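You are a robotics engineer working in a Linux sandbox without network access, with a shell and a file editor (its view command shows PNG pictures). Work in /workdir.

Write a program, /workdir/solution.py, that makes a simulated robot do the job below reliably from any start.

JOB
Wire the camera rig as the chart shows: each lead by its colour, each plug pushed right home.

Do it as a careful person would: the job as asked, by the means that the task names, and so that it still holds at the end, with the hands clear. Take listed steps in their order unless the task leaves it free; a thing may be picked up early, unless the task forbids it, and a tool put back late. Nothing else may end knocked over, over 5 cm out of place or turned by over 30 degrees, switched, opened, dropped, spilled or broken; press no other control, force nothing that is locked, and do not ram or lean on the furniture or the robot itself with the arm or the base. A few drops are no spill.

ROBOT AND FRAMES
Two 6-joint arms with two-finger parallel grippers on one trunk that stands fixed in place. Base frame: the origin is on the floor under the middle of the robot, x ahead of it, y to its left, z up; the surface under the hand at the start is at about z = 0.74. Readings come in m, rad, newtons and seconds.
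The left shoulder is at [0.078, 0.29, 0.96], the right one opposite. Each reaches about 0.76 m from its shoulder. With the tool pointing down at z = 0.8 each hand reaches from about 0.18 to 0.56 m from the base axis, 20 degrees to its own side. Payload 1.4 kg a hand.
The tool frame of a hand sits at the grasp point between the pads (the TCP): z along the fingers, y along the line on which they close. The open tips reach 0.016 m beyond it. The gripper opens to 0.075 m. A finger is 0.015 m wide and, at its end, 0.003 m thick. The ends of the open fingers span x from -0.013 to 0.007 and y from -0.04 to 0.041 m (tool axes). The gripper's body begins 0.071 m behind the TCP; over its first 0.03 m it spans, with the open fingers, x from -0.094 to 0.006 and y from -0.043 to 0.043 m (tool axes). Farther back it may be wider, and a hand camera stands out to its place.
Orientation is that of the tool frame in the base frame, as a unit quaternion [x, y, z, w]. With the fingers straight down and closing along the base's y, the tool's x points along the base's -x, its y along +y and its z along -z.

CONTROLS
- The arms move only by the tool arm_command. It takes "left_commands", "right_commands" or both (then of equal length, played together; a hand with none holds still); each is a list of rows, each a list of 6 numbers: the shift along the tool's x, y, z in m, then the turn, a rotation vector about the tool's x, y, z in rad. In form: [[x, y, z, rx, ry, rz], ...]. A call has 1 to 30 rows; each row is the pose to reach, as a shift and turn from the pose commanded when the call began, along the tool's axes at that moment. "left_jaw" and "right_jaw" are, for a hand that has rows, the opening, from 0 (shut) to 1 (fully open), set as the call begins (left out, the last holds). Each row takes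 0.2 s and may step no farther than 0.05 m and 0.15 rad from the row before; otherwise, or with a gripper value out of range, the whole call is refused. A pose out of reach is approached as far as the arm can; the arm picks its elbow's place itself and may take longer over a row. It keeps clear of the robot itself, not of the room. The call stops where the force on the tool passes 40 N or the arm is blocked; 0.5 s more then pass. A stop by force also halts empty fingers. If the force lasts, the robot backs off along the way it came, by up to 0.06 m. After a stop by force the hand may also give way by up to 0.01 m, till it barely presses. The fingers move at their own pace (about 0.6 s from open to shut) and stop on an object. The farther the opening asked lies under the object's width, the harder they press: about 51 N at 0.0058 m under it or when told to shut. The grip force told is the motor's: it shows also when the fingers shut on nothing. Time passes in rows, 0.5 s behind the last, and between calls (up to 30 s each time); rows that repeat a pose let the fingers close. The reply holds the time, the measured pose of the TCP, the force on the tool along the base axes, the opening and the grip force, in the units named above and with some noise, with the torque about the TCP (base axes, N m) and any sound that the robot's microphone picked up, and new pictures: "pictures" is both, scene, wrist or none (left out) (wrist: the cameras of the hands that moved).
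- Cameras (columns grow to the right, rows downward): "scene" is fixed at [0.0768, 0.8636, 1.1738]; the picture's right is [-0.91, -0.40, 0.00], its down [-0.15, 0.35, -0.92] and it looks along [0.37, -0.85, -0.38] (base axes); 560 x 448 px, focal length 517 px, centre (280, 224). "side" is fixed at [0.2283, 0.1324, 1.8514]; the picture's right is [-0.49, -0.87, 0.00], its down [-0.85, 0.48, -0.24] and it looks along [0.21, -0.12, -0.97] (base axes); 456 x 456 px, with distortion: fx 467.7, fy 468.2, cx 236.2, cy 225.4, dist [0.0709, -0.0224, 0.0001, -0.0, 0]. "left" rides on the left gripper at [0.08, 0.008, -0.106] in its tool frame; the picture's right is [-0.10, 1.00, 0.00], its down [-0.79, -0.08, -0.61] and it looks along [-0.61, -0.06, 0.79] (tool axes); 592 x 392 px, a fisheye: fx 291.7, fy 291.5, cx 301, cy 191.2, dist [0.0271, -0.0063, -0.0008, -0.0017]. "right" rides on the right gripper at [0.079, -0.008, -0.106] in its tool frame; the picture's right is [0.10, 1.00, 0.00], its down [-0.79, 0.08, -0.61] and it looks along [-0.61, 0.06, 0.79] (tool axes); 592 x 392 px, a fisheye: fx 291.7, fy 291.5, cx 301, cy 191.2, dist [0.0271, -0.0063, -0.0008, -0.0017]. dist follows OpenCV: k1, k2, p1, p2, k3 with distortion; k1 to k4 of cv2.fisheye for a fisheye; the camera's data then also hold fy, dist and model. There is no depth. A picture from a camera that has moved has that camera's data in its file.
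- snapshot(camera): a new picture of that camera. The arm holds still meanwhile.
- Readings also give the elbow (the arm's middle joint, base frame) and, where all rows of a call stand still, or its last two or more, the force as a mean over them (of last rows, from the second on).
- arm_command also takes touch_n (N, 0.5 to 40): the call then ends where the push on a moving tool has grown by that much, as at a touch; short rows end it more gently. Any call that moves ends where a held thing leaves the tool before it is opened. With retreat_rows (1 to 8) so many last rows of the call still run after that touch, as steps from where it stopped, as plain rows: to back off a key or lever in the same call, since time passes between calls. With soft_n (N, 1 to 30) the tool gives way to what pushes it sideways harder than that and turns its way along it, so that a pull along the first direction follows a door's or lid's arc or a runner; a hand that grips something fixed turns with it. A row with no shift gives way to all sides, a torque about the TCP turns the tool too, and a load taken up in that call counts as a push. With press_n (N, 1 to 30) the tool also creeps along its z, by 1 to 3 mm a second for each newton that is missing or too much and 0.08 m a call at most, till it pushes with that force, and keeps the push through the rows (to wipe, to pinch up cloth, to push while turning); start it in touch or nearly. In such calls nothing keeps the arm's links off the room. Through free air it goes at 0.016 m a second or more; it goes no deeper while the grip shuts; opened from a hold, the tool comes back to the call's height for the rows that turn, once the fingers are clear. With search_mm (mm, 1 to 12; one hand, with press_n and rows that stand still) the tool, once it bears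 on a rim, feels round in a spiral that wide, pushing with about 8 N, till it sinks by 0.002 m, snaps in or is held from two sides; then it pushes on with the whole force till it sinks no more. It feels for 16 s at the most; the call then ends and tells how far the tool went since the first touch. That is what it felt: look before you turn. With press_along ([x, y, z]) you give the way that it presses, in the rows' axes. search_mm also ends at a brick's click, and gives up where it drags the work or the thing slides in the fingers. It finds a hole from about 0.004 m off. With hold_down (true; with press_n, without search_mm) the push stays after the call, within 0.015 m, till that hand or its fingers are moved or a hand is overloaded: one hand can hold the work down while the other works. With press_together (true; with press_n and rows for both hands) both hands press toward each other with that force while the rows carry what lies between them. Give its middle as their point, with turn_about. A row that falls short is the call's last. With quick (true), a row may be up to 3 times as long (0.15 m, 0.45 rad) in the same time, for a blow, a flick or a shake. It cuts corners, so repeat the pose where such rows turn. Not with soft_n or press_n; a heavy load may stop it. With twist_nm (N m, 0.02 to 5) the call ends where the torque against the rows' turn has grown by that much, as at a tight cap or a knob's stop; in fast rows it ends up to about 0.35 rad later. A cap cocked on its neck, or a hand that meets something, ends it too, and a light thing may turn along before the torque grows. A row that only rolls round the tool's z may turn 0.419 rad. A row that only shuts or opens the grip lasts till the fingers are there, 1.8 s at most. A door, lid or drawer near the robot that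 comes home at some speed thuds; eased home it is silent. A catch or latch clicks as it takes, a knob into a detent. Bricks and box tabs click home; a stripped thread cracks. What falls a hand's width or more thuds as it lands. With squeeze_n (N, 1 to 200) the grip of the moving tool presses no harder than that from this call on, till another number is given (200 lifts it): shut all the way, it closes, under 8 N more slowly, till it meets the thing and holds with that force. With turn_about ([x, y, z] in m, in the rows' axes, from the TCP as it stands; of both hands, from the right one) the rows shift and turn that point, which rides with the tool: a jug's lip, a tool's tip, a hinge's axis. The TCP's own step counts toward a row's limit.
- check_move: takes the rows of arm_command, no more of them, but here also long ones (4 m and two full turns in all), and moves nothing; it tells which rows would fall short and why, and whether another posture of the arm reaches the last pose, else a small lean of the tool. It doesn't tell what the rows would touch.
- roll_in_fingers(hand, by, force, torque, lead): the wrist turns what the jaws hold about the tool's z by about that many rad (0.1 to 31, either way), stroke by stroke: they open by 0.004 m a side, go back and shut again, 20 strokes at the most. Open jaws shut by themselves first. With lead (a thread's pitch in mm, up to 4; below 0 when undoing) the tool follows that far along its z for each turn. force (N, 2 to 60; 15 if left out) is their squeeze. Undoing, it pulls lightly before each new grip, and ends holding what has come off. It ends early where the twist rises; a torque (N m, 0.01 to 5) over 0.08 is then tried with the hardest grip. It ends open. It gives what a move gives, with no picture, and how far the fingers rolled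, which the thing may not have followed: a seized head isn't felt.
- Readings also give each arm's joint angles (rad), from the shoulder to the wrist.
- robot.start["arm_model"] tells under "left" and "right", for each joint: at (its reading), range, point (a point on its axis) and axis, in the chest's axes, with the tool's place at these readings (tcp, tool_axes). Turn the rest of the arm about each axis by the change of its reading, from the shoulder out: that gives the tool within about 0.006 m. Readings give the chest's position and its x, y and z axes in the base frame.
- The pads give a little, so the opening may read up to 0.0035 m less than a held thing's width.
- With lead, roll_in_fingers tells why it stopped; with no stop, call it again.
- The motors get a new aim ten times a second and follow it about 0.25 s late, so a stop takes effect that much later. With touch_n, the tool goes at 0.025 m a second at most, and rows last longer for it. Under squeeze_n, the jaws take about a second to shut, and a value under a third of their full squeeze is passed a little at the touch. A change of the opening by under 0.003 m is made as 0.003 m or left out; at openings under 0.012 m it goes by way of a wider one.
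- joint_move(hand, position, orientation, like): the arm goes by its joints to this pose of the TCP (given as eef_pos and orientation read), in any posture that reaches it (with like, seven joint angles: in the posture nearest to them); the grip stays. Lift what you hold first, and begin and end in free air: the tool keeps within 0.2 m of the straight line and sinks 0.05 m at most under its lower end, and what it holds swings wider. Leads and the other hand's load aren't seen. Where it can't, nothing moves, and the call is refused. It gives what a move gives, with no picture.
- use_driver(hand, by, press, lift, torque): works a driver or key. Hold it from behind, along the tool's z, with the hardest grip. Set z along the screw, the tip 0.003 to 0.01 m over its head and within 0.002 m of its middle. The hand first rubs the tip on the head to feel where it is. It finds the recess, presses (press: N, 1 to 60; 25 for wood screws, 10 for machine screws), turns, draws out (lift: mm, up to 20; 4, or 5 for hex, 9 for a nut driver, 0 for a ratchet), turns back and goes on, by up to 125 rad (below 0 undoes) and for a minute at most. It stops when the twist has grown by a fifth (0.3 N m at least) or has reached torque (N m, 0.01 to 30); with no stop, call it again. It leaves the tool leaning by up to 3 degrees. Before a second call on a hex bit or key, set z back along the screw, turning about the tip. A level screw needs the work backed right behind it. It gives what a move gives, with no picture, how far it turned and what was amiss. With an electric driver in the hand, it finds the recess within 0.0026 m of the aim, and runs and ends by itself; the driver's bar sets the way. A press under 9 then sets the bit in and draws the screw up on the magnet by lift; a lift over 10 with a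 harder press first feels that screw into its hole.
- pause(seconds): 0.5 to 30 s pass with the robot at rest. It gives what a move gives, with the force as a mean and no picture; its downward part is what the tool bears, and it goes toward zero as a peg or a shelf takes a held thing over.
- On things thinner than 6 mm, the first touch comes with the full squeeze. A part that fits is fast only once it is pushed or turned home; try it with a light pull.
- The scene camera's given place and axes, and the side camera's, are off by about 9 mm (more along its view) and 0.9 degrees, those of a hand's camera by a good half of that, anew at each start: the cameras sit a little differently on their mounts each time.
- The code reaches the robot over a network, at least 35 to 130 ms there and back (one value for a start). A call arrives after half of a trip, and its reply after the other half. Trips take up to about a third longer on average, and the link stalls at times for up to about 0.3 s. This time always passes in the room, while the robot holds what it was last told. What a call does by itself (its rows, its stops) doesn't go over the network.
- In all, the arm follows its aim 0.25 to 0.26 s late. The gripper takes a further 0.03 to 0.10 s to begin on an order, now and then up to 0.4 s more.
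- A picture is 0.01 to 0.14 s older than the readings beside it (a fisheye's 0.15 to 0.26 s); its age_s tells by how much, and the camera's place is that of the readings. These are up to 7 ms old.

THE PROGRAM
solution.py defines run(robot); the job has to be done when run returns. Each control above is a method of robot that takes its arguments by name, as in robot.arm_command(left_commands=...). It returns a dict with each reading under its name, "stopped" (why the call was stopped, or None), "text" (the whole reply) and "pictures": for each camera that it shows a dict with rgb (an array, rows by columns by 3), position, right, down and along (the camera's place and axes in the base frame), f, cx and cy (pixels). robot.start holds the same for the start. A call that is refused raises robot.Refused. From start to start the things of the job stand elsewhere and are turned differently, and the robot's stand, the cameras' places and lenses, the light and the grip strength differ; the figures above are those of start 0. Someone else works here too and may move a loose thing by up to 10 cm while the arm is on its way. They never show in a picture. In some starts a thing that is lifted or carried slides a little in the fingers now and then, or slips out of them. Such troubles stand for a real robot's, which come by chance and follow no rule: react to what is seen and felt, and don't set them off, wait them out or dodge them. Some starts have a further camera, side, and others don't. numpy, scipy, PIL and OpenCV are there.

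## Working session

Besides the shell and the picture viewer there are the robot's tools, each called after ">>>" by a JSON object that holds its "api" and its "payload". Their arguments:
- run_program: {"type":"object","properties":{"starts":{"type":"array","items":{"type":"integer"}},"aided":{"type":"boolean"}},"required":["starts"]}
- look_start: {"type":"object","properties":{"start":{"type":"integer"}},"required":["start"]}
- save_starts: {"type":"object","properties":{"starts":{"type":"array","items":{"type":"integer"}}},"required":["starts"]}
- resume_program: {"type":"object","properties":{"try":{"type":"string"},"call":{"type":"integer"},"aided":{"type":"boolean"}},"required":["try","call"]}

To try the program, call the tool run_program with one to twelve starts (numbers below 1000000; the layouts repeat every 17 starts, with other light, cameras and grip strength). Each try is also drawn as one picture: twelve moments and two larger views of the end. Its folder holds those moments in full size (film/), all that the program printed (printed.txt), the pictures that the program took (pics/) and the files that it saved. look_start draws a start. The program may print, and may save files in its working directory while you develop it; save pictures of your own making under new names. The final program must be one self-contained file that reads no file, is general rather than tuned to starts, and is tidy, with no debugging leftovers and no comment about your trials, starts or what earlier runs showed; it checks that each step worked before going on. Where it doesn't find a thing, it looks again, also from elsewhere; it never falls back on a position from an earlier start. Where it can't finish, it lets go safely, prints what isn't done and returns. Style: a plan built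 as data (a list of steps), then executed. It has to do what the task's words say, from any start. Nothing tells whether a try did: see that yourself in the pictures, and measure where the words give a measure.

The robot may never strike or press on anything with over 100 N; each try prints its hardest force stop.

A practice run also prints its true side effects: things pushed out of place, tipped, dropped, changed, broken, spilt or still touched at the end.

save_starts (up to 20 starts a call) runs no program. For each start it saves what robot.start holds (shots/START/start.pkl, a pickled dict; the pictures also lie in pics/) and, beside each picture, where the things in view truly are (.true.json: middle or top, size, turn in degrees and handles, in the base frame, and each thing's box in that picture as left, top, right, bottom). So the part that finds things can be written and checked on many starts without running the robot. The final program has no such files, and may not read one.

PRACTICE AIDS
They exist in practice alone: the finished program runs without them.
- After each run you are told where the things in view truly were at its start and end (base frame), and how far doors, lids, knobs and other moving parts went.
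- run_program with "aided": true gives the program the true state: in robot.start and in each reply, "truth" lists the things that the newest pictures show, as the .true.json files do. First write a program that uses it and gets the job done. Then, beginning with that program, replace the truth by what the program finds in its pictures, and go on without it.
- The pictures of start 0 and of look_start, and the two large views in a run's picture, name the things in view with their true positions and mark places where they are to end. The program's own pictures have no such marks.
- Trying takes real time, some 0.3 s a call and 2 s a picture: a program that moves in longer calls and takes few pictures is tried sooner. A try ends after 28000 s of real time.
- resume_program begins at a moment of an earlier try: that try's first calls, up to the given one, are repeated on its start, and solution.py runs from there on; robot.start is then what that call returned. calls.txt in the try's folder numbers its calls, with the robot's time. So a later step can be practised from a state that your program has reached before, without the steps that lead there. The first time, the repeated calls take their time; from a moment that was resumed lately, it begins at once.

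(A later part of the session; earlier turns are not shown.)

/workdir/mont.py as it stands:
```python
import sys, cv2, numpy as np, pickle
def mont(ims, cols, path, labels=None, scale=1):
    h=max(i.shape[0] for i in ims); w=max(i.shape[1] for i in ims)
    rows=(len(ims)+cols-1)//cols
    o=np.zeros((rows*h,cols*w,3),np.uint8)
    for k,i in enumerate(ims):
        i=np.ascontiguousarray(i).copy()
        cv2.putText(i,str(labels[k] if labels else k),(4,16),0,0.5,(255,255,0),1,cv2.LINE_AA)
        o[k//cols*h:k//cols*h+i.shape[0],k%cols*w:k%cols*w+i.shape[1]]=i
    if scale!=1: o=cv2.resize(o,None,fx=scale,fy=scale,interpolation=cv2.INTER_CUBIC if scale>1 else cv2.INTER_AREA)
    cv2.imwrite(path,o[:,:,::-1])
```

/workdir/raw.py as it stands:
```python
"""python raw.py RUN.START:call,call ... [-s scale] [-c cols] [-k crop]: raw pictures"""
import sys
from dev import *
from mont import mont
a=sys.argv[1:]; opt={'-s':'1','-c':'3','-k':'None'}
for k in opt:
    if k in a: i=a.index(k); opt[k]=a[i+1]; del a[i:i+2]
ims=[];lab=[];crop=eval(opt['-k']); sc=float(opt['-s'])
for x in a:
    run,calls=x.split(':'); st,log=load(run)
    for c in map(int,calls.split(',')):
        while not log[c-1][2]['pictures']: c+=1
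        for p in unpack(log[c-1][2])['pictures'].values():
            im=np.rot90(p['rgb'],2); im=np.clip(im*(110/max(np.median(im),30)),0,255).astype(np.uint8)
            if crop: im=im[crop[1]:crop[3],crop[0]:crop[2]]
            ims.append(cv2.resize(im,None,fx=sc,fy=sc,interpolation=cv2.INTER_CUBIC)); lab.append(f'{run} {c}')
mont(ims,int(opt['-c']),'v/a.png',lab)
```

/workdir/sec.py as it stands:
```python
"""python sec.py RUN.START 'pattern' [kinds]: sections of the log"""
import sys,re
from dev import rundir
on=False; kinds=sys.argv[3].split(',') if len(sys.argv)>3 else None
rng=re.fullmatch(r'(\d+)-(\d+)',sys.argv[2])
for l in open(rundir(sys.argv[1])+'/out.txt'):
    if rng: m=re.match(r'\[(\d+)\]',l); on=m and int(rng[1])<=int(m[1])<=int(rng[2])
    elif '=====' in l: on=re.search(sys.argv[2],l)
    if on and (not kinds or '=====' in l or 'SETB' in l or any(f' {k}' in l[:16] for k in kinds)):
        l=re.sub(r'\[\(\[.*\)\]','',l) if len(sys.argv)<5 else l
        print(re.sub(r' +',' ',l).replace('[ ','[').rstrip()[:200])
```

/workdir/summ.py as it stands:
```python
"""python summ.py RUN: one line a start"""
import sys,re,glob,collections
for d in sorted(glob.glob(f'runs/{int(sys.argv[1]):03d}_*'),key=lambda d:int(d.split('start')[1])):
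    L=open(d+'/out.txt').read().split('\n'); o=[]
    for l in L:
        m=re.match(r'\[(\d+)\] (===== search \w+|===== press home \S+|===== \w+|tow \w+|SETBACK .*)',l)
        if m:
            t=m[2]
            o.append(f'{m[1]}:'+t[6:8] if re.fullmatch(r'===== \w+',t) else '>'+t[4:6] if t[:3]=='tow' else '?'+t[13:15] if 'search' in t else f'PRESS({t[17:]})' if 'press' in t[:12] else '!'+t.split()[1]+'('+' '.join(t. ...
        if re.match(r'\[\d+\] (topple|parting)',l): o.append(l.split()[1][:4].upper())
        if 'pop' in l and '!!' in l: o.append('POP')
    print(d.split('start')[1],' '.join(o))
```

```bash
cd /workdir; python summ.py 26 | cut -c1-900
```

```text
12 20:or >bl 30:or 43:or 56:bl 69:bl 83:pu >ye 93:pu 106:pu 120:ye >gr 131:ye 146:ye >ye 158:ye >ye 170:ye >ye 182:ye 195:gr 208:gr 222:re 235:re >re 245:re 258:wh 271:wh
13 20:or 33:or 46:bl 61:bl 74:pu ?pu 91:pu 105:ye >gr 115:ye 130:ye 143:gr >re 153:gr ?gr 168:gr 181:re 194:re 210:wh !insert(the fingers) 225:wh 238:wh
14 20:or 36:or 50:bl 65:bl 78:pu 91:pu 105:ye >gr 115:ye >ye 125:ye 143:ye 156:gr ?gr 170:gr 184:re 197:re 210:wh >wh 220:wh 233:wh
15 20:or 33:or 48:bl 61:bl 77:pu >ye 87:pu 100:pu >pu 110:pu 125:ye >gr 135:ye 150:ye 163:gr >re 173:gr ?gr 187:gr 200:re 213:re 228:wh 247:wh
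16 20:or 34:or 47:bl 61:bl 74:pu >ye 84:pu 97:pu 111:ye >gr 124:ye 139:ye >ye 149:ye 163:gr >re 173:gr 187:gr 205:re 219:re 232:wh 265:wh
18 20:or 34:or 47:bl 61:bl >bl 71:bl 84:pu >ye 94:pu 111:pu >ye 123:pu >pu !pick(plug alone) 133:pu >ye 143:pu >pu 154:pu 168:ye >gr 179:ye 207:ye >ye 219:ye 232:gr >re 242:gr 255:gr 269:re >re 279:re 293:re 309:wh 324:wh
21 20:or 33:or 46:bl >pu 56:bl 69:bl 82:pu >ye 92:pu >pu ?pu 104:pu >pu 114:pu 127:pu 141:ye >gr 151:ye 166:ye >ye 178:ye >ye 191:ye >ye 203:ye >ye 215:ye >ye 228:ye >ye 238:ye >ye 251:gr >re 261:gr >ye 271:gr >ye 281:gr 294:gr 307:re 309:re >ye 321:re >ye 334:re !approach(the plug) 338:re 354:re !approach(the plug) 358:re !approach(the plug) 362:re !approach(the plug) 366:re !approach(the plug) 370:re 386:wh !approach(the plug) 390:wh !approach(the plug) 394:wh !approach(the plug) 398:wh !approach(the plug) 402:wh 415:wh !approach(the plug) 419:wh !approach(the plug) 423:wh !approach(the plug) 427:wh !approach(the plug) 431:wh 444:ye !approach(the plug) 448:ye !approach(the plug) 452:ye !approach(the plug) 456:ye !approach(the plug) 460:ye !approach(the plug)
22 20:or 33:or 46:bl 59:bl 72:pu >ye 82:pu >ye 93:pu >pu 104:pu 117:pu 134:ye >gr 145:ye >gr 155:ye 170:ye 192:gr >re 202:gr >gr 212:gr 225:gr !approach(it was) 229:gr !approach(it was) 233:gr !approach(it was) 237:gr !approach(it was) 241:gr !approach(it was) 245:gr !approach(it was) 249:gr !approach(it was) 253:re >re !pick(plug alone) 260:re >re 270:re 283:re !approach(it was) 287:re !approach(it was) 291:re !approach(it was) 295:re !approach(it was) 299:re !carry(the fingers) 311:re 324:wh !insert(the fingers) 343:wh 371:wh 384:gr !approach(it was) ?gr 390:gr !approach(it was) ?gr 396:gr >gr PART !pick(plug alone) 405:gr >gr PART PART !pick(plug alone) 414:gr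 !approach(it was) ?gr
23 20:or >bl 30:or 44:or 58:bl 71:bl 84:pu >ye 94:pu 107:pu 121:ye >gr 132:ye 148:ye >gr 159:ye >gr 169:ye >ye 179:ye >gr 190:ye !pick(the plug) 199:ye >ye 210:ye 223:gr >re 233:gr 248:gr >gr 259:gr 275:re 290:re 303:wh 320:wh
26 19:or 32:or 46:bl 59:bl 73:pu >ye 83:pu 105:pu 118:ye >gr 129:ye 144:ye 158:gr 174:gr 188:re 201:re >re 211:re >wh 222:re >wh 233:re >wh 244:re 257:wh 295:wh !carry(the fingers) 308:wh !carry(the fingers) 319:wh !carry(the fingers) 331:wh !carry(the fingers) 342:wh !pick(the hand) 348:wh >wh 359:wh >wh !pick(plug alone) 367:wh >wh 378:wh !pick(the hand) 385:wh >wh 395:wh !carry(the fingers) 406:wh !insert(go in)
28 20:or >bl 30:or >or 40:or 54:or >or 64:or 77:bl >pu 87:bl 100:bl 114:pu >ye 124:pu 137:pu 150:ye >gr 161:ye 179:ye 192:gr >re 202:gr 215:gr 228:re >wh 238:re 251:re 265:wh 283:wh
29 20:or >bl 30:or 43:or 56:bl >bl 66:bl 79:bl 95:pu >ye 105:pu 118:pu 135:ye >gr 145:ye 160:ye 173:gr 186:gr >gr 196:gr 209:re 222:re >re 232:re 246:wh 259:wh
```

```bash
cd /workdir; python raw.py 26.21:141,151,166,178,191,203,228,251,271,294,334,444 -s 0.9 -c 3; python sec.py 26.21 141-262 note,tow,put,way,'!!',width | sed -E 's/ note [0-9]+ \[[^]]*\]/ note/; s/wh\([^)]*\)//g' | cut -c1-150
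```

```text
[141] note ye(-118,38,52 s1.22 c0.08 v0.00 t22) gr(-33,101,-14 s1.29 c0.00 v0.00 t22) gr(-20,149,-14 s1.31 c0.00 v0.00 t22) re(-73,220,-24 s1.35 c0.00
[141] ===== yellow TRIGGER/SYNC A [-77.0 15.9 -35.4 0.0 0.0 17.7] try 1
[142] note ye(-77,18,15 s1.28 c0.04 v0.00 t12) ye(-118,39,52 s1.19 c0.10 v0.02 t12) gr(-33,100,-15 s1.29 c0.00 v0.00 t7) gr(-20,149,-14 s1.27 c0.00 v0
[142] tow green left [-32.9 100.4 -36.0 0.0 0.0 -15.1] [-24.0 0.0 0.0 0.0 0.0 0.0] 24 False 0.0
[145] width 0.0158 53.4
[145] put down [-56.0 128.4 -35.8 0.0 0.0 -6.0]
[145] way [-32.3 100.4 -32.2] top -15
[150] note ye(-77,18,15 s1.31 c0.09 v0.00 t14) ye(-120,37,54 s1.18 c0.08 v0.00 t12) gr(-20,149,-14 s1.22 c0.00 v0.00 t13) gr(-54,126,-6 s1.30 c0.00 v0
[151] note ye(-118,38,52 s1.23 c0.12 v0.00 t22) gr(-20,149,-14 s1.28 c0.00 v0.00 t22) gr(-54,126,-5 s1.29 c0.00 v0.00 t22) re(-73,220,-24 s1.34 c0.00 
[151] ===== yellow TRIGGER/SYNC A [-77.0 17.7 -35.4 0.0 0.0 14.7] try 1
[153] note ye(-77,17,16 s1.27 c0.06 v0.00 t8) ye(-119,37,52 s1.26 c0.18 v0.00 t5) gr(-54,125,-4 s1.20 c0.00 v0.00 t22) gr(-20,149,-13 s1.28 c0.44 v0.0
[156] width 0.0115 54.3
[156] way [-75.7 16.3 -33.0] top 20
[160] !! arm_command ['heard: snap']
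[164] note ye(-108,33,77 s1.26 c0.06 v0.00 t3) gr(-54,125,-2 s1.10 c0.00 v0.00 t2)
[166] note gr(-20,149,-14 s1.30 c0.00 v0.00 t22) gr(-54,126,-5 s1.29 c0.00 v0.00 t22) re(-73,220,-24 s1.33 c0.00 v0.00 t22) re(-52,266,-23 s1.35 c0.00
[166] ===== yellow CAMERA A/SYNC [-107.9 32.8 -35.4 0.0 0.0 77.2] try 1
[167] note ye(-108,34,78 s1.29 c0.00 v0.00 t9) gr(-20,149,-14 s1.20 c0.35 v0.00 t2)
[167] tow yellow right [-108.3 34.2 -35.4 0.0 0.0 78.3] [-24.0 0.0 0.0 0.0 0.0 0.0] 24 False 0.0
[171] width 0.0115 54.5
[171] put down [-122.0 50.2 -35.3 0.0 0.0 51.6]
[171] way [-105.7 41.2 -36.5] top -15
[176] note ye(-132,46,80 s1.25 c0.04 v0.00 t8) gr(-54,126,-4 s0.98 c0.00 v0.00 t6) gr(-20,150,-12 s1.17 c0.39 v0.00 t8)
[178] note ye(-132,48,80 s1.32 c0.00 v0.00 t22) gr(-20,149,-14 s1.33 c0.00 v0.00 t22) gr(-54,126,-5 s1.25 c0.00 v0.00 t22) re(-73,220,-24 s1.33 c0.00 
[178] ===== yellow CAMERA A/SYNC [-131.8 47.6 -35.4 0.0 0.0 80.0] try 2
[179] note ye(-132,47,80 s1.30 c0.00 v0.00 t10) gr(-54,125,-4 s1.19 c0.00 v0.00 t4) gr(-20,149,-14 s1.26 c0.36 v0.00 t7)
[179] tow yellow right [-132.0 46.5 -35.4 0.0 0.0 79.5] [-24.0 0.0 0.0 0.0 0.0 0.0] 24 False 0.0
[184] width 0.0115 54.0
[184] put down [-140.0 70.5 -35.3 0.0 0.0 51.6]
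[184] way [-130.2 45.9 -34.0] top -15
[189] note ye(-153,70,88 s1.29 c0.00 v0.00 t10) gr(-54,125,-3 s1.15 c0.00 v0.00 t22)
[191] note ye(-153,72,88 s1.28 c0.00 v0.00 t22) gr(-20,149,-14 s1.31 c0.00 v0.00 t22) gr(-54,126,-5 s1.28 c0.00 v0.00 t22) re(-73,220,-24 s1.35 c0.00 
[191] ===== yellow CAMERA A/SYNC [-153.0 71.8 -35.3 0.0 0.0 88.4] try 3
[192] note ye(-153,71,88 s1.28 c0.00 v0.00 t13) gr(-54,126,-4 s1.27 c0.00 v0.00 t22) gr(-20,150,-13 s1.30 c0.38 v0.00 t11)
[192] tow yellow right [-153.5 71.1 -35.4 0.0 0.0 88.0] [-24.0 0.0 0.0 0.0 0.0 0.0] 24 False 0.0
[196] width 0.0115 54.6
[196] put down [-116.0 67.1 -35.3 0.0 0.0 51.6]
[196] way [-151.0 70.6 -34.7] top -15
[201] note ye(-123,67,77 s1.29 c0.02 v0.00 t9) gr(-54,126,-3 s1.19 c0.00 v0.00 t22) gr(-20,149,-13 s1.17 c0.44 v0.00 t9)
[203] note ye(-124,69,77 s1.28 c0.00 v0.00 t22) gr(-20,149,-14 s1.30 c0.00 v0.00 t22) gr(-54,126,-5 s1.30 c0.00 v0.00 t22) re(-73,220,-24 s1.34 c0.00 
[203] ===== yellow CAMERA A/SYNC [-123.6 68.6 -35.3 0.0 0.0 77.0] try 4
[204] note ye(-124,67,77 s1.28 c0.00 v0.00 t9) gr(-54,126,-4 s1.25 c0.00 v0.00 t22) gr(-20,149,-13 s1.31 c0.43 v0.00 t7)
[204] tow yellow right [-124.0 67.5 -35.4 0.0 0.0 77.0] [-24.0 0.0 0.0 0.0 0.0 0.0] 24 False 0.0
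[208] width 0.0115 53.5
[208] put down [-140.0 79.5 -35.3 0.0 0.0 51.6]
[208] way [-122.5 67.2 -33.7] top -15
[213] note ye(-154,77,89 s1.29 c0.01 v0.00 t10)
[215] note ye(-154,78,89 s1.26 c0.00 v0.00 t22) gr(-20,149,-14 s1.31 c0.00 v0.00 t22) gr(-54,126,-5 s1.25 c0.00 v0.00 t22) re(-73,220,-24 s1.34 c0.00 
[215] ===== yellow CAMERA A/SYNC [-154.5 78.3 -35.3 0.0 0.0 89.2] try 5
[216] note ye(-155,77,89 s1.32 c0.00 v0.00 t13) gr(-54,126,-4 s1.25 c0.00 v0.00 t22) gr(-20,150,-13 s1.32 c0.35 v0.00 t12)
[216] tow yellow right [-155.0 77.4 -35.4 0.0 0.0 88.8] [-17.0 0.0 0.0 0.0 0.0 0.0] 24 False 0.0
[221] width 0.0115 53.9
[221] put down [-116.0 73.4 -35.3 0.0 0.0 51.6]
[221] way [-152.4 76.7 -34.6] top -15
[226] note ye(-121,75,77 s1.24 c0.03 v0.00 t9) gr(-54,125,-5 s1.20 c0.00 v0.00 t22) gr(-20,149,-13 s1.24 c0.45 v0.00 t9)
[228] note ye(-121,76,76 s1.27 c0.00 v0.00 t22) gr(-20,149,-14 s1.33 c0.00 v0.00 t22) gr(-54,126,-5 s1.30 c0.00 v0.00 t22) re(-73,220,-24 s1.32 c0.00 
[228] ===== yellow CAMERA A/SYNC [-120.8 76.4 -35.3 0.0 0.0 76.0] try 6
[229] note ye(-121,75,76 s1.27 c0.00 v0.00 t9) gr(-54,126,-4 s1.32 c0.00 v0.00 t22) gr(-20,149,-14 s1.34 c0.42 v0.00 t7)
[229] tow yellow left [-121.2 75.4 -35.4 0.0 0.0 76.2] [-17.0 0.0 0.0 0.0 0.0 0.0] 24 False 0.0
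[232] width 0.0115 54.1
[232] put down [-140.0 83.4 -35.3 0.0 0.0 51.6]
[232] way [-120.0 75.8 -33.8] top -15
[237] note ye(-151,83,87 s1.25 c0.00 v0.00 t12) gr(-54,125,-4 s1.30 c0.00 v0.00 t22)
[238] note ye(-151,84,88 s1.25 c0.00 v0.00 t22) gr(-20,149,-14 s1.29 c0.00 v0.00 t22) gr(-54,126,-5 s1.29 c0.00 v0.00 t22) re(-73,220,-24 s1.33 c0.00 
[238] ===== yellow CAMERA A/SYNC [-150.9 83.9 -35.3 0.0 0.0 87.8] try 7
[239] note ye(-151,83,87 s1.26 c0.00 v0.00 t13) gr(-54,126,-4 s1.25 c0.00 v0.00 t22) gr(-20,149,-13 s1.33 c0.43 v0.00 t12)
[239] tow yellow right [-151.2 82.9 -35.4 0.0 0.0 87.3] [-10.0 0.0 0.0 0.0 0.0 0.0] 24 False 0.0
[244] width 0.0115 53.8
[244] put down [-110.0 78.9 -35.3 0.0 0.0 51.6]
[244] way [-149.1 83.0 -34.6] top -15
[249] note ye(-115,78,75 s1.26 c0.03 v0.00 t8) gr(-54,126,-4 s1.21 c0.00 v0.00 t22) gr(-20,150,-12 s1.25 c0.55 v0.00 t9)
[251] note ye(-115,79,75 s1.20 c0.00 v0.00 t22) gr(-20,149,-14 s1.31 c0.00 v0.00 t22) gr(-54,126,-5 s1.32 c0.00 v0.00 t22) re(-73,220,-24 s1.34 c0.00 
[251] ===== green CAMERA B/DATA [-53.8 126.0 -35.8 0.0 0.0 -4.6] try 1
[252] note ye(-115,82,76 s1.13 c0.00 v0.00 t22) re(-52,266,-24 s1.31 c0.06 v0.00 t6) re(-73,221,-25 s1.28 c0.02 v0.00 t6)
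[252] tow red left [-73.1 220.5 -36.0 0.0 0.0 -24.7] [-24.0 0.0 0.0 0.0 0.0 0.0] 24 False 0.02
[255] width 0.0162 54.3
[255] put down [-86.0 248.5 -35.8 0.0 0.0 -16.3]
[255] way [-71.3 219.5 -33.7] top -15
[260] note ye(-116,82,76 s1.19 c0.00 v0.00 t22) gr(-54,127,-6 s1.29 c0.00 v0.00 t22) re(-80,247,-10 s1.24 c0.02 v0.00 t9)
[261] note ye(-116,79,75 s1.21 c0.00 v0.00 t22) gr(-20,149,-14 s1.32 c0.00 v0.00 t22) grE(-58,124,-7 s0.86 c0.01 v0.00 t22) re(-80,246,-8 s1.38 c0.03 
[261] ===== green CAMERA B/DATA [-58.3 123.7 -33.3 0.0 0.0 -7.4] try 1
[262] note ye(-116,78,75 s1.27 c0.00 v0.00 t9) gr(-54,126,-5 s1.28 c0.00 v0.00 t22) gr(-20,150,-13 s1.31 c0.44 v0.00 t7)
[262] tow yellow left [-115.7 78.2 -35.5 0.0 0.0 74.9] [-10.0 0.0 0.0 0.0 0.0 0.0] 24 False 0.0
```

View /workdir/v/a.png

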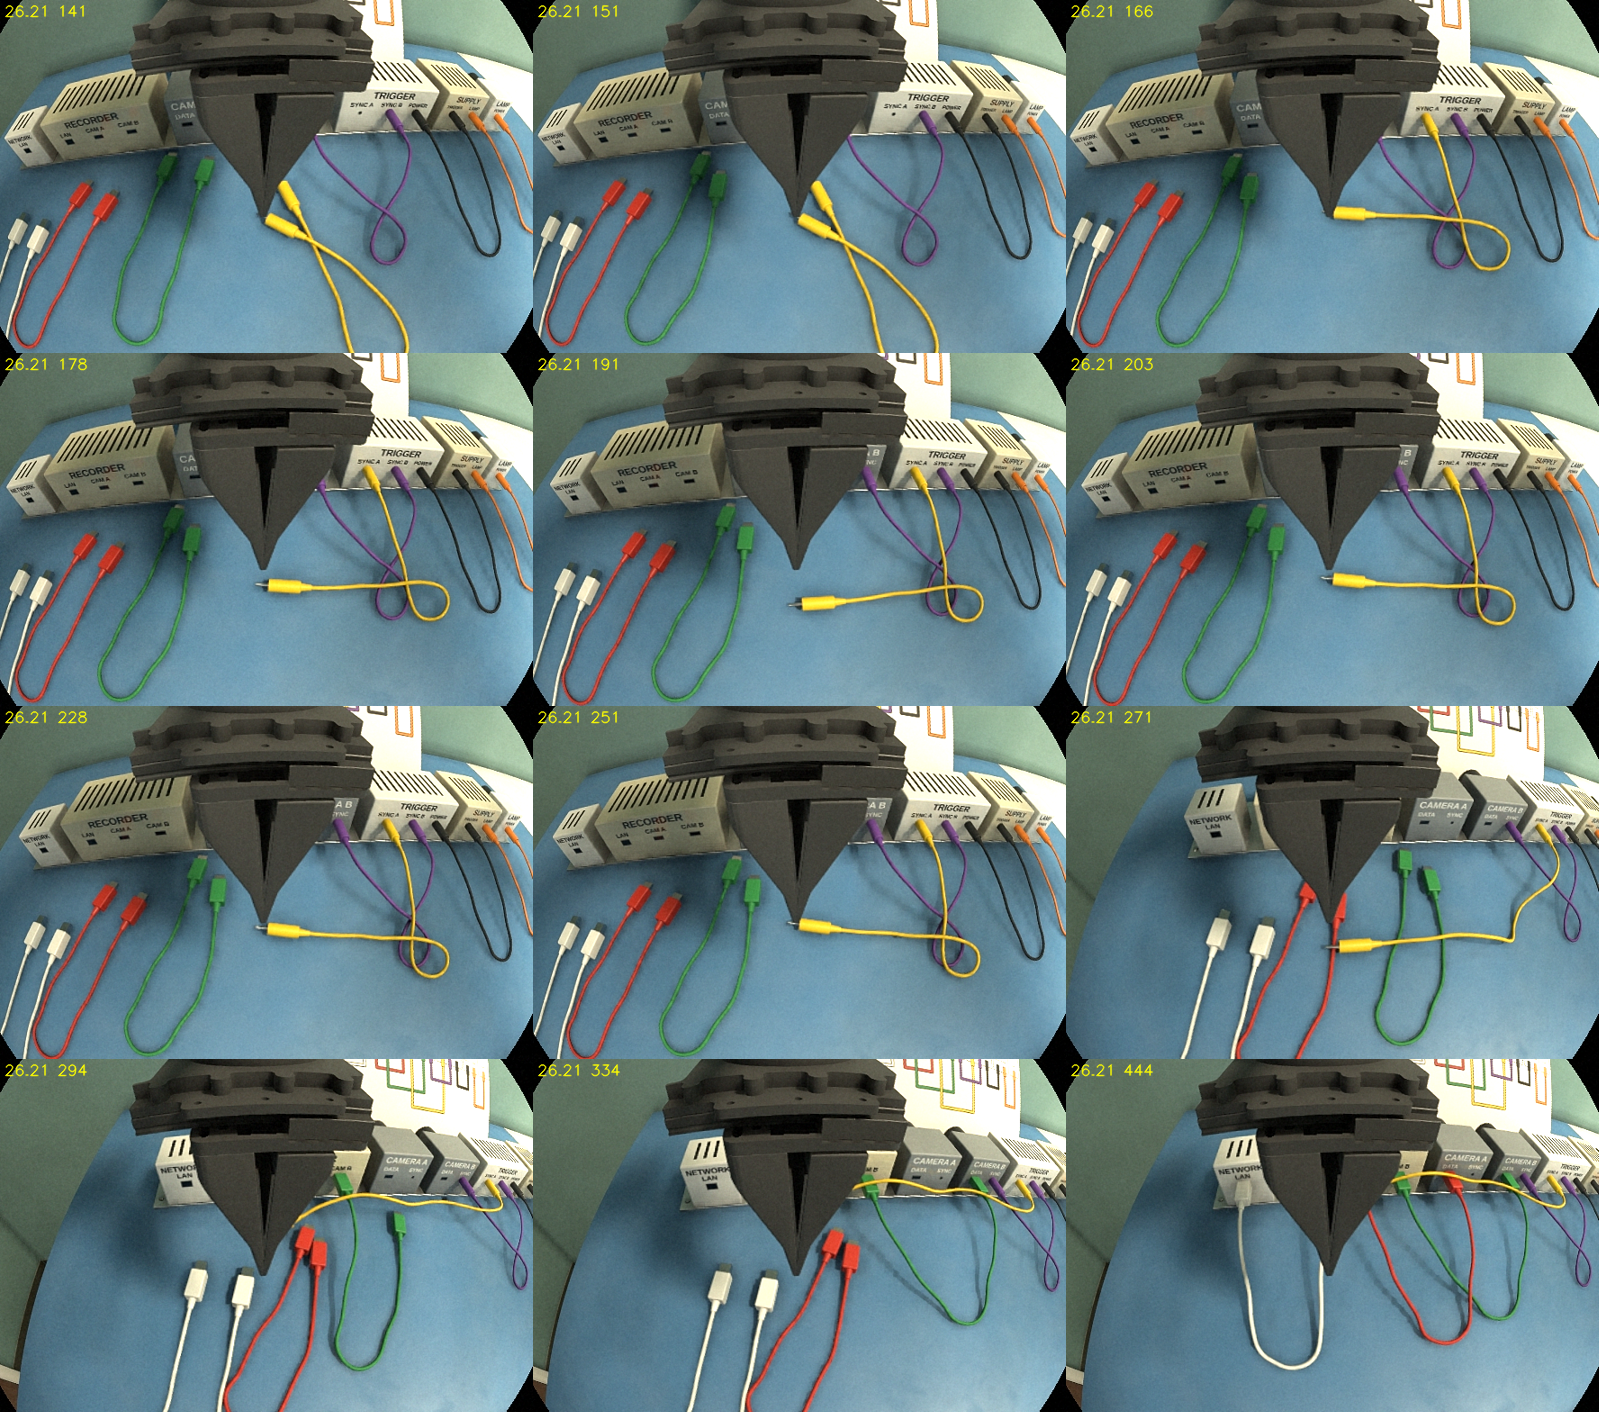

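```bash
cd /workdir; python raw.py 26.22:134,145,155,170,192,202,212,225,226,230,397,406 -s 0.9 -c 3; python sec.py 26.22 202-234 note,tow,put,way,'!!',width | sed -E 's/ note [0-9]+ \[[^]]*\]/ note/; s/wh\([^)]*\)//g' | cut -c1-150
```

```text
[202] note gr(-51,238,11 s1.07 c0.56 v0.00 t22)  
[202] ===== green CAMERA B/DATA [-51.5 238.0 -35.8 0.0 0.0 10.7] try 1
[203] note gr(-51,238,11 s1.37 c0.32 v0.00 t9) gr(-76,299,60 s1.26 c0.31 v0.00 t11) re(-37,295,35 s1.16 c0.28 v0.00 t13) re(-40,256,8 s1.36 c0.76 v0.0
[203] tow green left [-51.3 237.6 -35.9 0.0 0.0 11.1] [-43.0 0.0 0.0 0.0 0.0 0.0] 24 False 0.0
[206] width 0.0052 59.8
[206] put down [-74.0 213.6 -35.8 0.0 0.0 7.4]
[206] way [-46.9 238.3 -33.9] top -34
[211] note gr(-77,218,7 s1.29 c0.00 v0.00 t8) gr(-92,275,52 s1.22 c0.38 v0.00 t10)  
[212] note gr(-77,219,8 s1.09 c0.09 v0.00 t22)  
[212] ===== green CAMERA B/DATA [-77.2 219.3 -35.8 0.0 0.0 7.8] try 2
[213] note gr(-77,218,7 s1.25 c0.01 v0.00 t8) gr(-93,276,53 s1.20 c0.39 v0.00 t11) re(-42,256,12 s1.20 c0.47 v0.00 t9)  wh(-81,343,
[216] width 0.016 59.8
[216] way [-74.6 216.6 -34.1] top 20
[220] !! arm_command ['heard: snap']
[224] note re(-46,254,37 s1.23 c0.38 v0.00 t6)
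[225] note gr(-32,86,63 s1.26 c0.00 v0.00 t0) reE(-79,265,71 s0.75 c0.00 v0.00 t22)  
[225] ===== green RECORDER/CAM B [-32.1 86.0 -35.8 0.0 0.0 63.2] try 1
[226] note
[226] SETBACK approach the plug is not where it was
[229] note gr(-26,83,63 s1.30 c0.00 v0.00 t22)  
[229] ===== green RECORDER/CAM B [-26.2 83.4 -35.8 0.0 0.0 62.6] try 2
[230] note
[230] SETBACK approach the plug is not where it was
[233] note gr(-26,84,63 s1.28 c0.00 v0.00 t22)  
[233] ===== green RECORDER/CAM B [-26.1 83.7 -35.8 0.0 0.0 62.7] try 3
[234] note
[234] SETBACK approach the plug is not where it was
```

View /workdir/v/a.png

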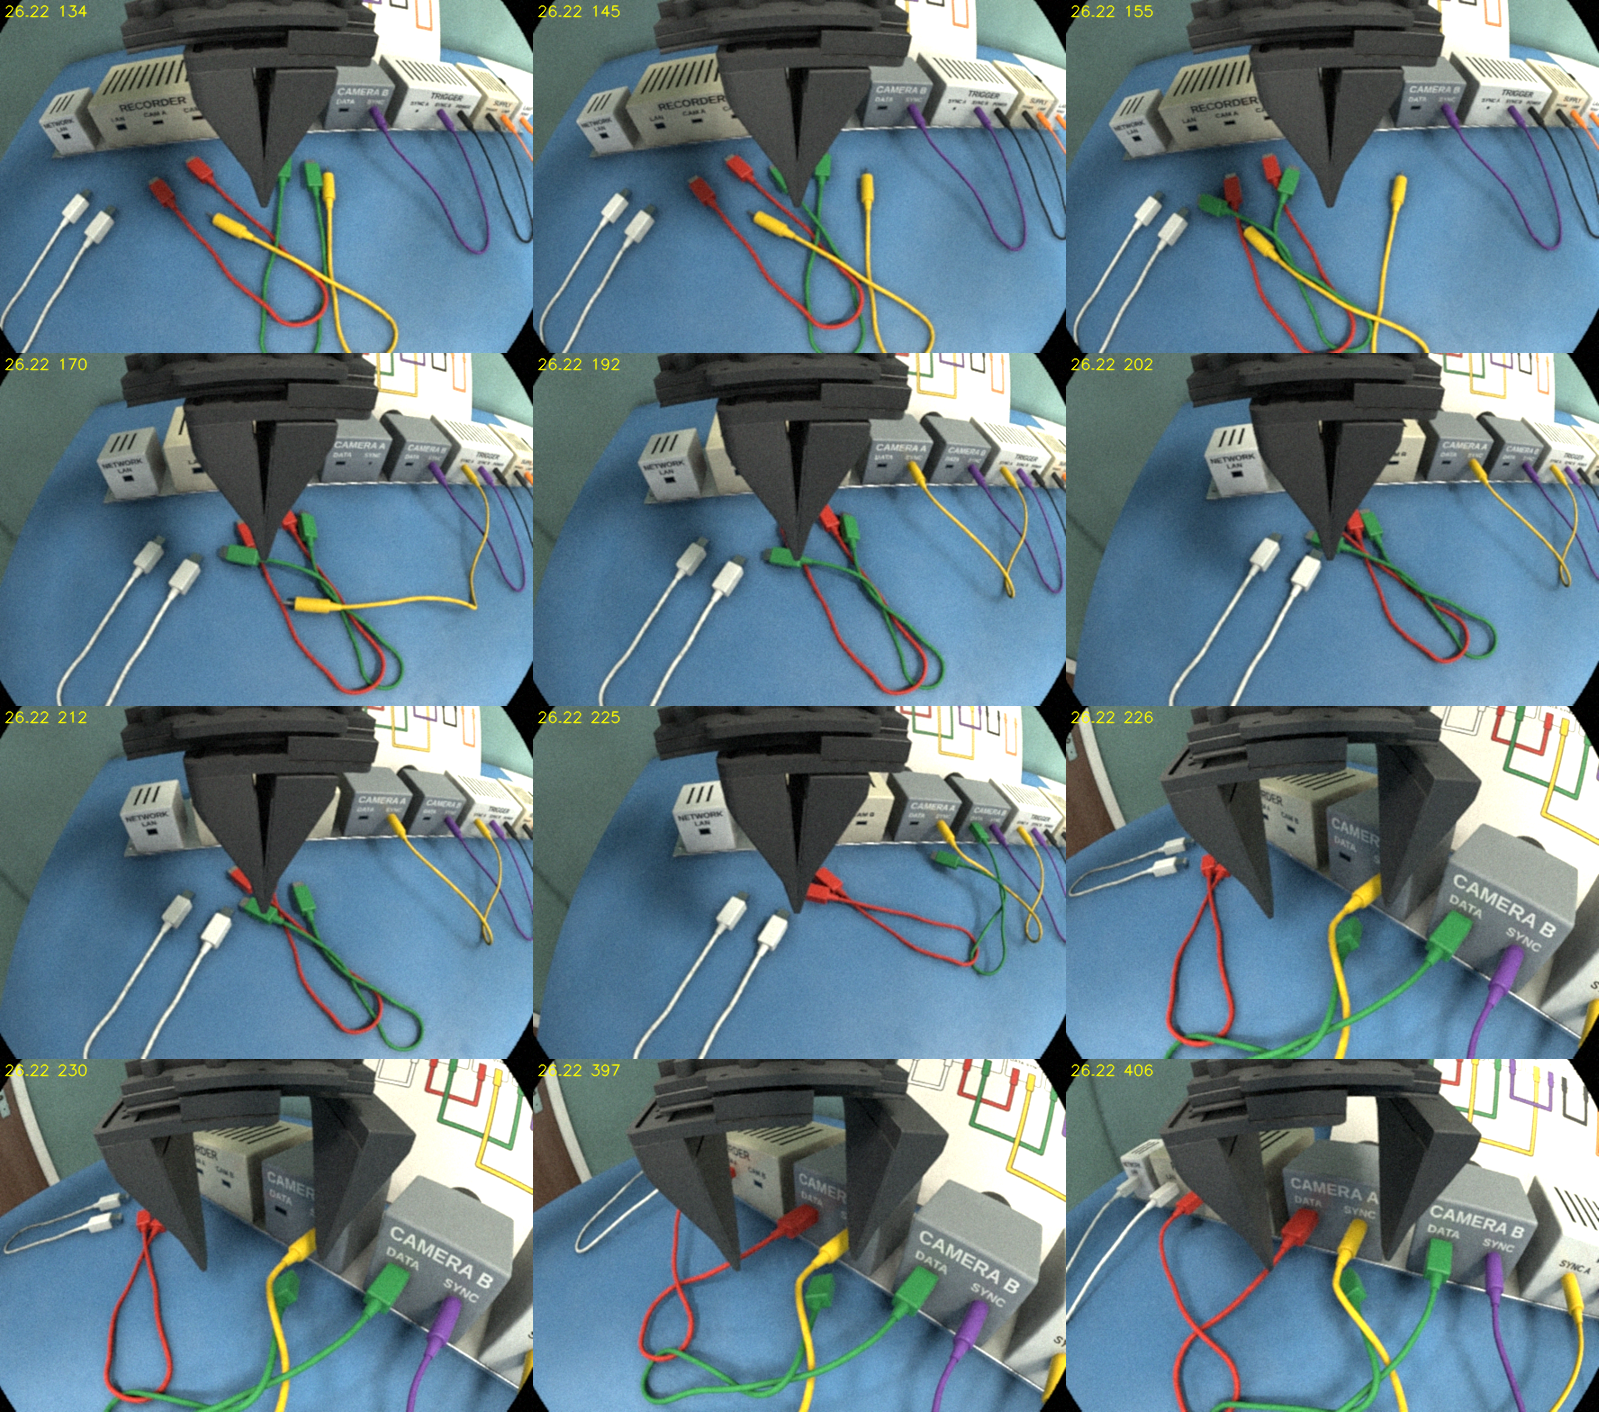

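```bash
cd /workdir; python raw.py 26.26:201,222,244,257,295,300,301,308,348,378,406 26.28:228,238,251,265,283,299,300 -s 0.68 -c 4; python sec.py 26.26 295-330 held,grip,pick,width,'!!' | cut -c1-150;  python sec.py 26.28 265-303 seat,push,'!!' t | cut -c1-230
```

```text
[295] ===== white NETWORK/LAN [-123.5 392.0 -35.0 0.0 0.0 87.3] try 1
[297] pick 6 [0.8 -0.4 0.3 -0.0 -0.3 -0.0] plug [-113.1 397.8 -34.7 -0.1 0.0 86.4] 0.67 off [4.3 -0.7 21.7 -0.1 -0.3 5.3] [0.0 0.1 0.7]
[298] pick 6 [0.0 -0.0 -0.2 0.0 -0.1 0.0] plug [-113.4 397.3 -34.5 -0.2 -0.1 87.6] 0.81 off [-0.8 0.2 23.2 -0.1 0.2 -0.9] [-0.1 -0.1 0.8]
[299] pick 6 [0.0 -0.2 -0.0 0.0 -0.1 0.0] plug [-113.4 397.8 -34.8 -0.0 0.1 87.7] 0.72 off [-0.4 -0.2 -2.4 -0.1 -0.1 -0.1] [-0.8 0.7 2.6]
[299] pick 6 [0.0 -0.2 -0.0 0.0 -0.1 0.0] plug [-112.3 402.1 -37.8 -0.1 -0.0 86.1] 0.62 off [-0.7 -4.5 0.7 -0.1 0.0 1.5] [-0.8 0.7 2.6]
[300] width 0.0162 54.6
[300] held 6 [0.1 0.0 0.0 -0.0 -0.0 0.3] 0.55 0.34 nominal [4.0 -0.1 0.1 -0.0 -0.1 0.3]
[302] grip 8 [-0.9 -0.4 -0.6 -0.3 0.3 0.0] rear 1.8 0.7 0.0162
[302] SETBACK carry the plug has shifted in the fingers
[308] ===== white NETWORK/LAN [-98.0 390.0 -34.8 0.0 0.0 51.6] try 2
[310] pick 5 [0.0 0.0 0.0 0.0 0.0 0.0] plug [-98.5 398.8 -36.0 -0.2 -0.1 68.2] 0.74 off [1.2 -2.1 23.6 -0.1 0.2 1.4] [0.3 -0.0 0.7]
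[311] pick 0 [0.0 0.0 0.0 0.0 0.0 0.0] plug [-98.8 397.9 -35.3 -0.2 -0.1 68.7] 0.71 off [-0.0 0.1 -1.7 0.2 0.3 -0.4] [-0.7 -0.2 4.6]
[311] pick 0 [0.0 0.0 0.0 0.0 0.0 0.0] plug [-97.4 400.7 -37.2 -0.1 -0.0 68.3] 0.61 off [-1.3 -2.8 0.2 0.1 0.2 -0.0] [-0.7 -0.2 4.6]
[312] width 0.0162 53.9
[312] held 0 [-0.5 -0.1 -0.7 -0.1 -0.1 1.0] 0.79 0.45 nominal [2.5 0.4 -0.7 -0.2 0.1 1.0]
[313] grip 10 [-0.5 0.2 -0.6 -0.1 0.2 -0.1] rear 1.5 0.59 0.0162
[313] SETBACK carry the plug has shifted in the fingers
[319] ===== white NETWORK/LAN [-86.0 384.9 -34.8 0.0 0.0 51.6] try 3
[321] pick 0 [0.0 0.0 0.0 0.0 0.0 0.0] plug [-81.6 388.2 -34.5 -0.2 -0.0 58.8] 0.7 off [0.4 -2.8 20.7 -0.2 0.4 -0.1] [0.0 0.3 0.4]
[322] pick 0 [0.0 0.0 0.0 0.0 0.0 0.0] plug [-82.0 388.3 -34.3 -0.2 -0.1 59.8] 0.59 off [-0.5 -1.5 -2.3 -0.0 0.5 -1.2] [-0.6 -0.3 3.8]
[322] pick 0 [0.0 0.0 0.0 0.0 0.0 0.0] plug [-79.3 391.5 -37.4 0.1 0.1 59.0] 0.51 off [-2.9 -4.9 0.7 -0.1 0.3 -0.5] [-0.6 -0.3 3.8]
[323] pick 0 [0.0 0.0 0.0 0.0 0.0 0.0] plug [-81.9 388.0 -35.1 -0.1 -0.0 59.8] 0.56 off [3.2 2.8 -1.9 0.0 -0.1 -1.0] [-1.7 -0.1 4.2]
[323] pick 0 [0.0 0.0 0.0 0.0 0.0 0.0] plug [-79.9 390.6 -37.6 0.1 0.1 59.4] 0.47 off [1.2 0.1 0.6 -0.1 -0.3 -0.6] [-1.7 -0.1 4.2]
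[324] width 0.0163 53.9
[324] held 0 [-0.2 0.5 0.7 -0.1 -0.2 0.7] 0.61 0.41 nominal [-2.5 0.4 0.6 -0.2 0.3 0.7]
[325] grip 10 [-0.5 -0.2 -0.5 -0.1 0.2 -0.2] rear 2.4 0.61 0.0162
[325] SETBACK carry the plug has shifted in the fingers
[265] ===== white RECORDER/LAN [-50.8 356.6 -34.9 0.0 0.0 53.5] try 1
[274] push 7.5 20 [-1.0 -0.1 -0.5 -0.0 0.3 -0.0] nose [1.3 0.3 0.8] [-0.2 -0.3 -0.4] [-6.6 -0.4 -2.3] [([0.516, 0.295, 0.782], -91.0, 89)] []
[275] !! arm_command ['stopped in row 6 (left hand): the arm was blocked; the commanded pose is now the measured ']
[275] push 30 13 [0.9 -0.5 -0.1 0.1 -0.3 -0.2] nose [6.7 0.3 2.6] [0.1 -1.5 -0.6] [1.3 -0.2 -4.4] [([0.521, 0.295, 0.782], -90.0, 87)] [] row 6
[276] !! arm_command ['stopped in row 5 (left hand): the arm was blocked; the commanded pose is now the measured ']
[276] push 33 13 [0.3 -0.1 -0.0 -0.1 -0.1 0.0] nose [8.9 0.1 3.0] [0.1 -1.9 -0.6] [0.8 -0.2 -6.7] [([0.523, 0.295, 0.782], -91.0, 87)] [] row 5
[277] !! arm_command ['heard: snap', 'stopped in row 5 (left hand): the arm was blocked; the commanded pose is now the measured ']
[277] push 36 13 [0.1 0.2 -0.1 0.1 -0.1 0.1] nose [9.5 0.1 3.6] [-0.2 -2.3 -0.3] [-1.6 0.3 -4.1] [([0.523, 0.295, 0.783], -90.0, 86)] ['snap'] row 5
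[282] seat RECORDER/LAN 12 [-1.2 -0.3 0.0 0.5 1.0 -0.2] 0.88 1.0 [-1.2 -1.5]
[283] ===== white NETWORK/LAN [-89.3 381.9 -34.9 0.0 0.0 43.7] try 1
[290] push 7.5 10 [-0.7 0.3 -0.5 0.0 0.3 0.0] nose [1.9 0.2 0.1] [0.1 0.1 -0.0] [-6.9 0.0 -1.8] [([0.516, 0.385, 0.781], -90.0, 89), ([0.523, 0.295, 0.782], -90.0, 88)] []
[291] !! arm_command ['heard: snap']
[291] push 30 6 [0.2 -0.1 0.1 -0.0 -0.0 0.0] nose [10.3 0.8 2.8] [0.4 -1.7 0.0] [0.6 1.2 -5.0] [([0.525, 0.385, 0.782], -90.0, 87), ([0.523, 0.295, 0.782], -90.0, 88)] ['snap']
[295] seat NETWORK/LAN 10 [0.5 -0.0 -0.0 -0.4 0.3 0.3] 0.81 1.0 [0.5 0.0]
[296] seat NETWORK/LAN 12 [0.1 0.2 0.0 -0.3 1.1 0.5] 0.99 1.0 [0.1 0.0]
[296] seat RECORDER/LAN 12 [-1.6 -0.1 0.2 0.3 0.6 -0.1] 0.82 1.0 [-1.4 -1.6]
[296] seat RECORDER/CAM A 12 [-0.3 0.1 0.2 0.1 1.3 -0.3] 0.99 1.0 [-0.2 -0.3]
[297] seat RECORDER/LAN 14 [-1.2 -0.1 -0.0 0.0 -0.1 -0.1] 0.96 1.0 [-1.2 -1.2]
[298] seat RECORDER/CAM B 18 [-0.0 0.2 -0.1 -0.3 2.8 1.0] 1.0 1.0 [-0.0 -0.1]
[298] seat CAMERA A/DATA 18 [0.5 0.2 -0.5 1.4 -0.9 -1.1] 1.0 1.0 [0.5 0.4]
[298] seat CAMERA A/SYNC 18 [0.9 -0.3 -0.4 -0.1 -0.3 0.9] 0.97 1.0 [0.9 0.8]
[298] seat CAMERA B/DATA 18 [0.1 0.1 0.1 0.1 -1.1 -0.3] 1.0 1.0 [0.1 0.0]
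[300] seat CAMERA B/SYNC 23 [0.4 0.1 -0.2 -0.0 -1.0 0.4] 0.93 1.0 [0.4 0.2]
[300] seat TRIGGER/SYNC A 23 [0.9 0.0 -0.5 0.2 -0.6 -0.5] 1.0 1.0 [0.9 0.8]
[300] seat TRIGGER/SYNC B 23 [0.7 -0.1 -0.4 0.1 0.4 -0.4] 0.92 1.0 [0.7 0.5]
[300] seat TRIGGER/POWER 23 [1.2 -0.3 -0.5 -0.3 -1.4 -0.3] 1.0 1.0 [1.2 1.1]
[301] seat SUPPLY/TRIGGER 12 [1.0 0.2 -0.5 0.2 -1.4 0.6] 0.99 1.0 [1.0 0.9]
[301] seat SUPPLY/LAMP 12 [0.1 0.0 -0.3 0.0 -2.1 0.4] 1.0 1.0 [0.1 0.0]
[301] seat LAMP/POWER 12 [0.7 -0.3 -0.4 0.1 1.2 0.0] 0.98 1.0 [0.7 0.6]
```

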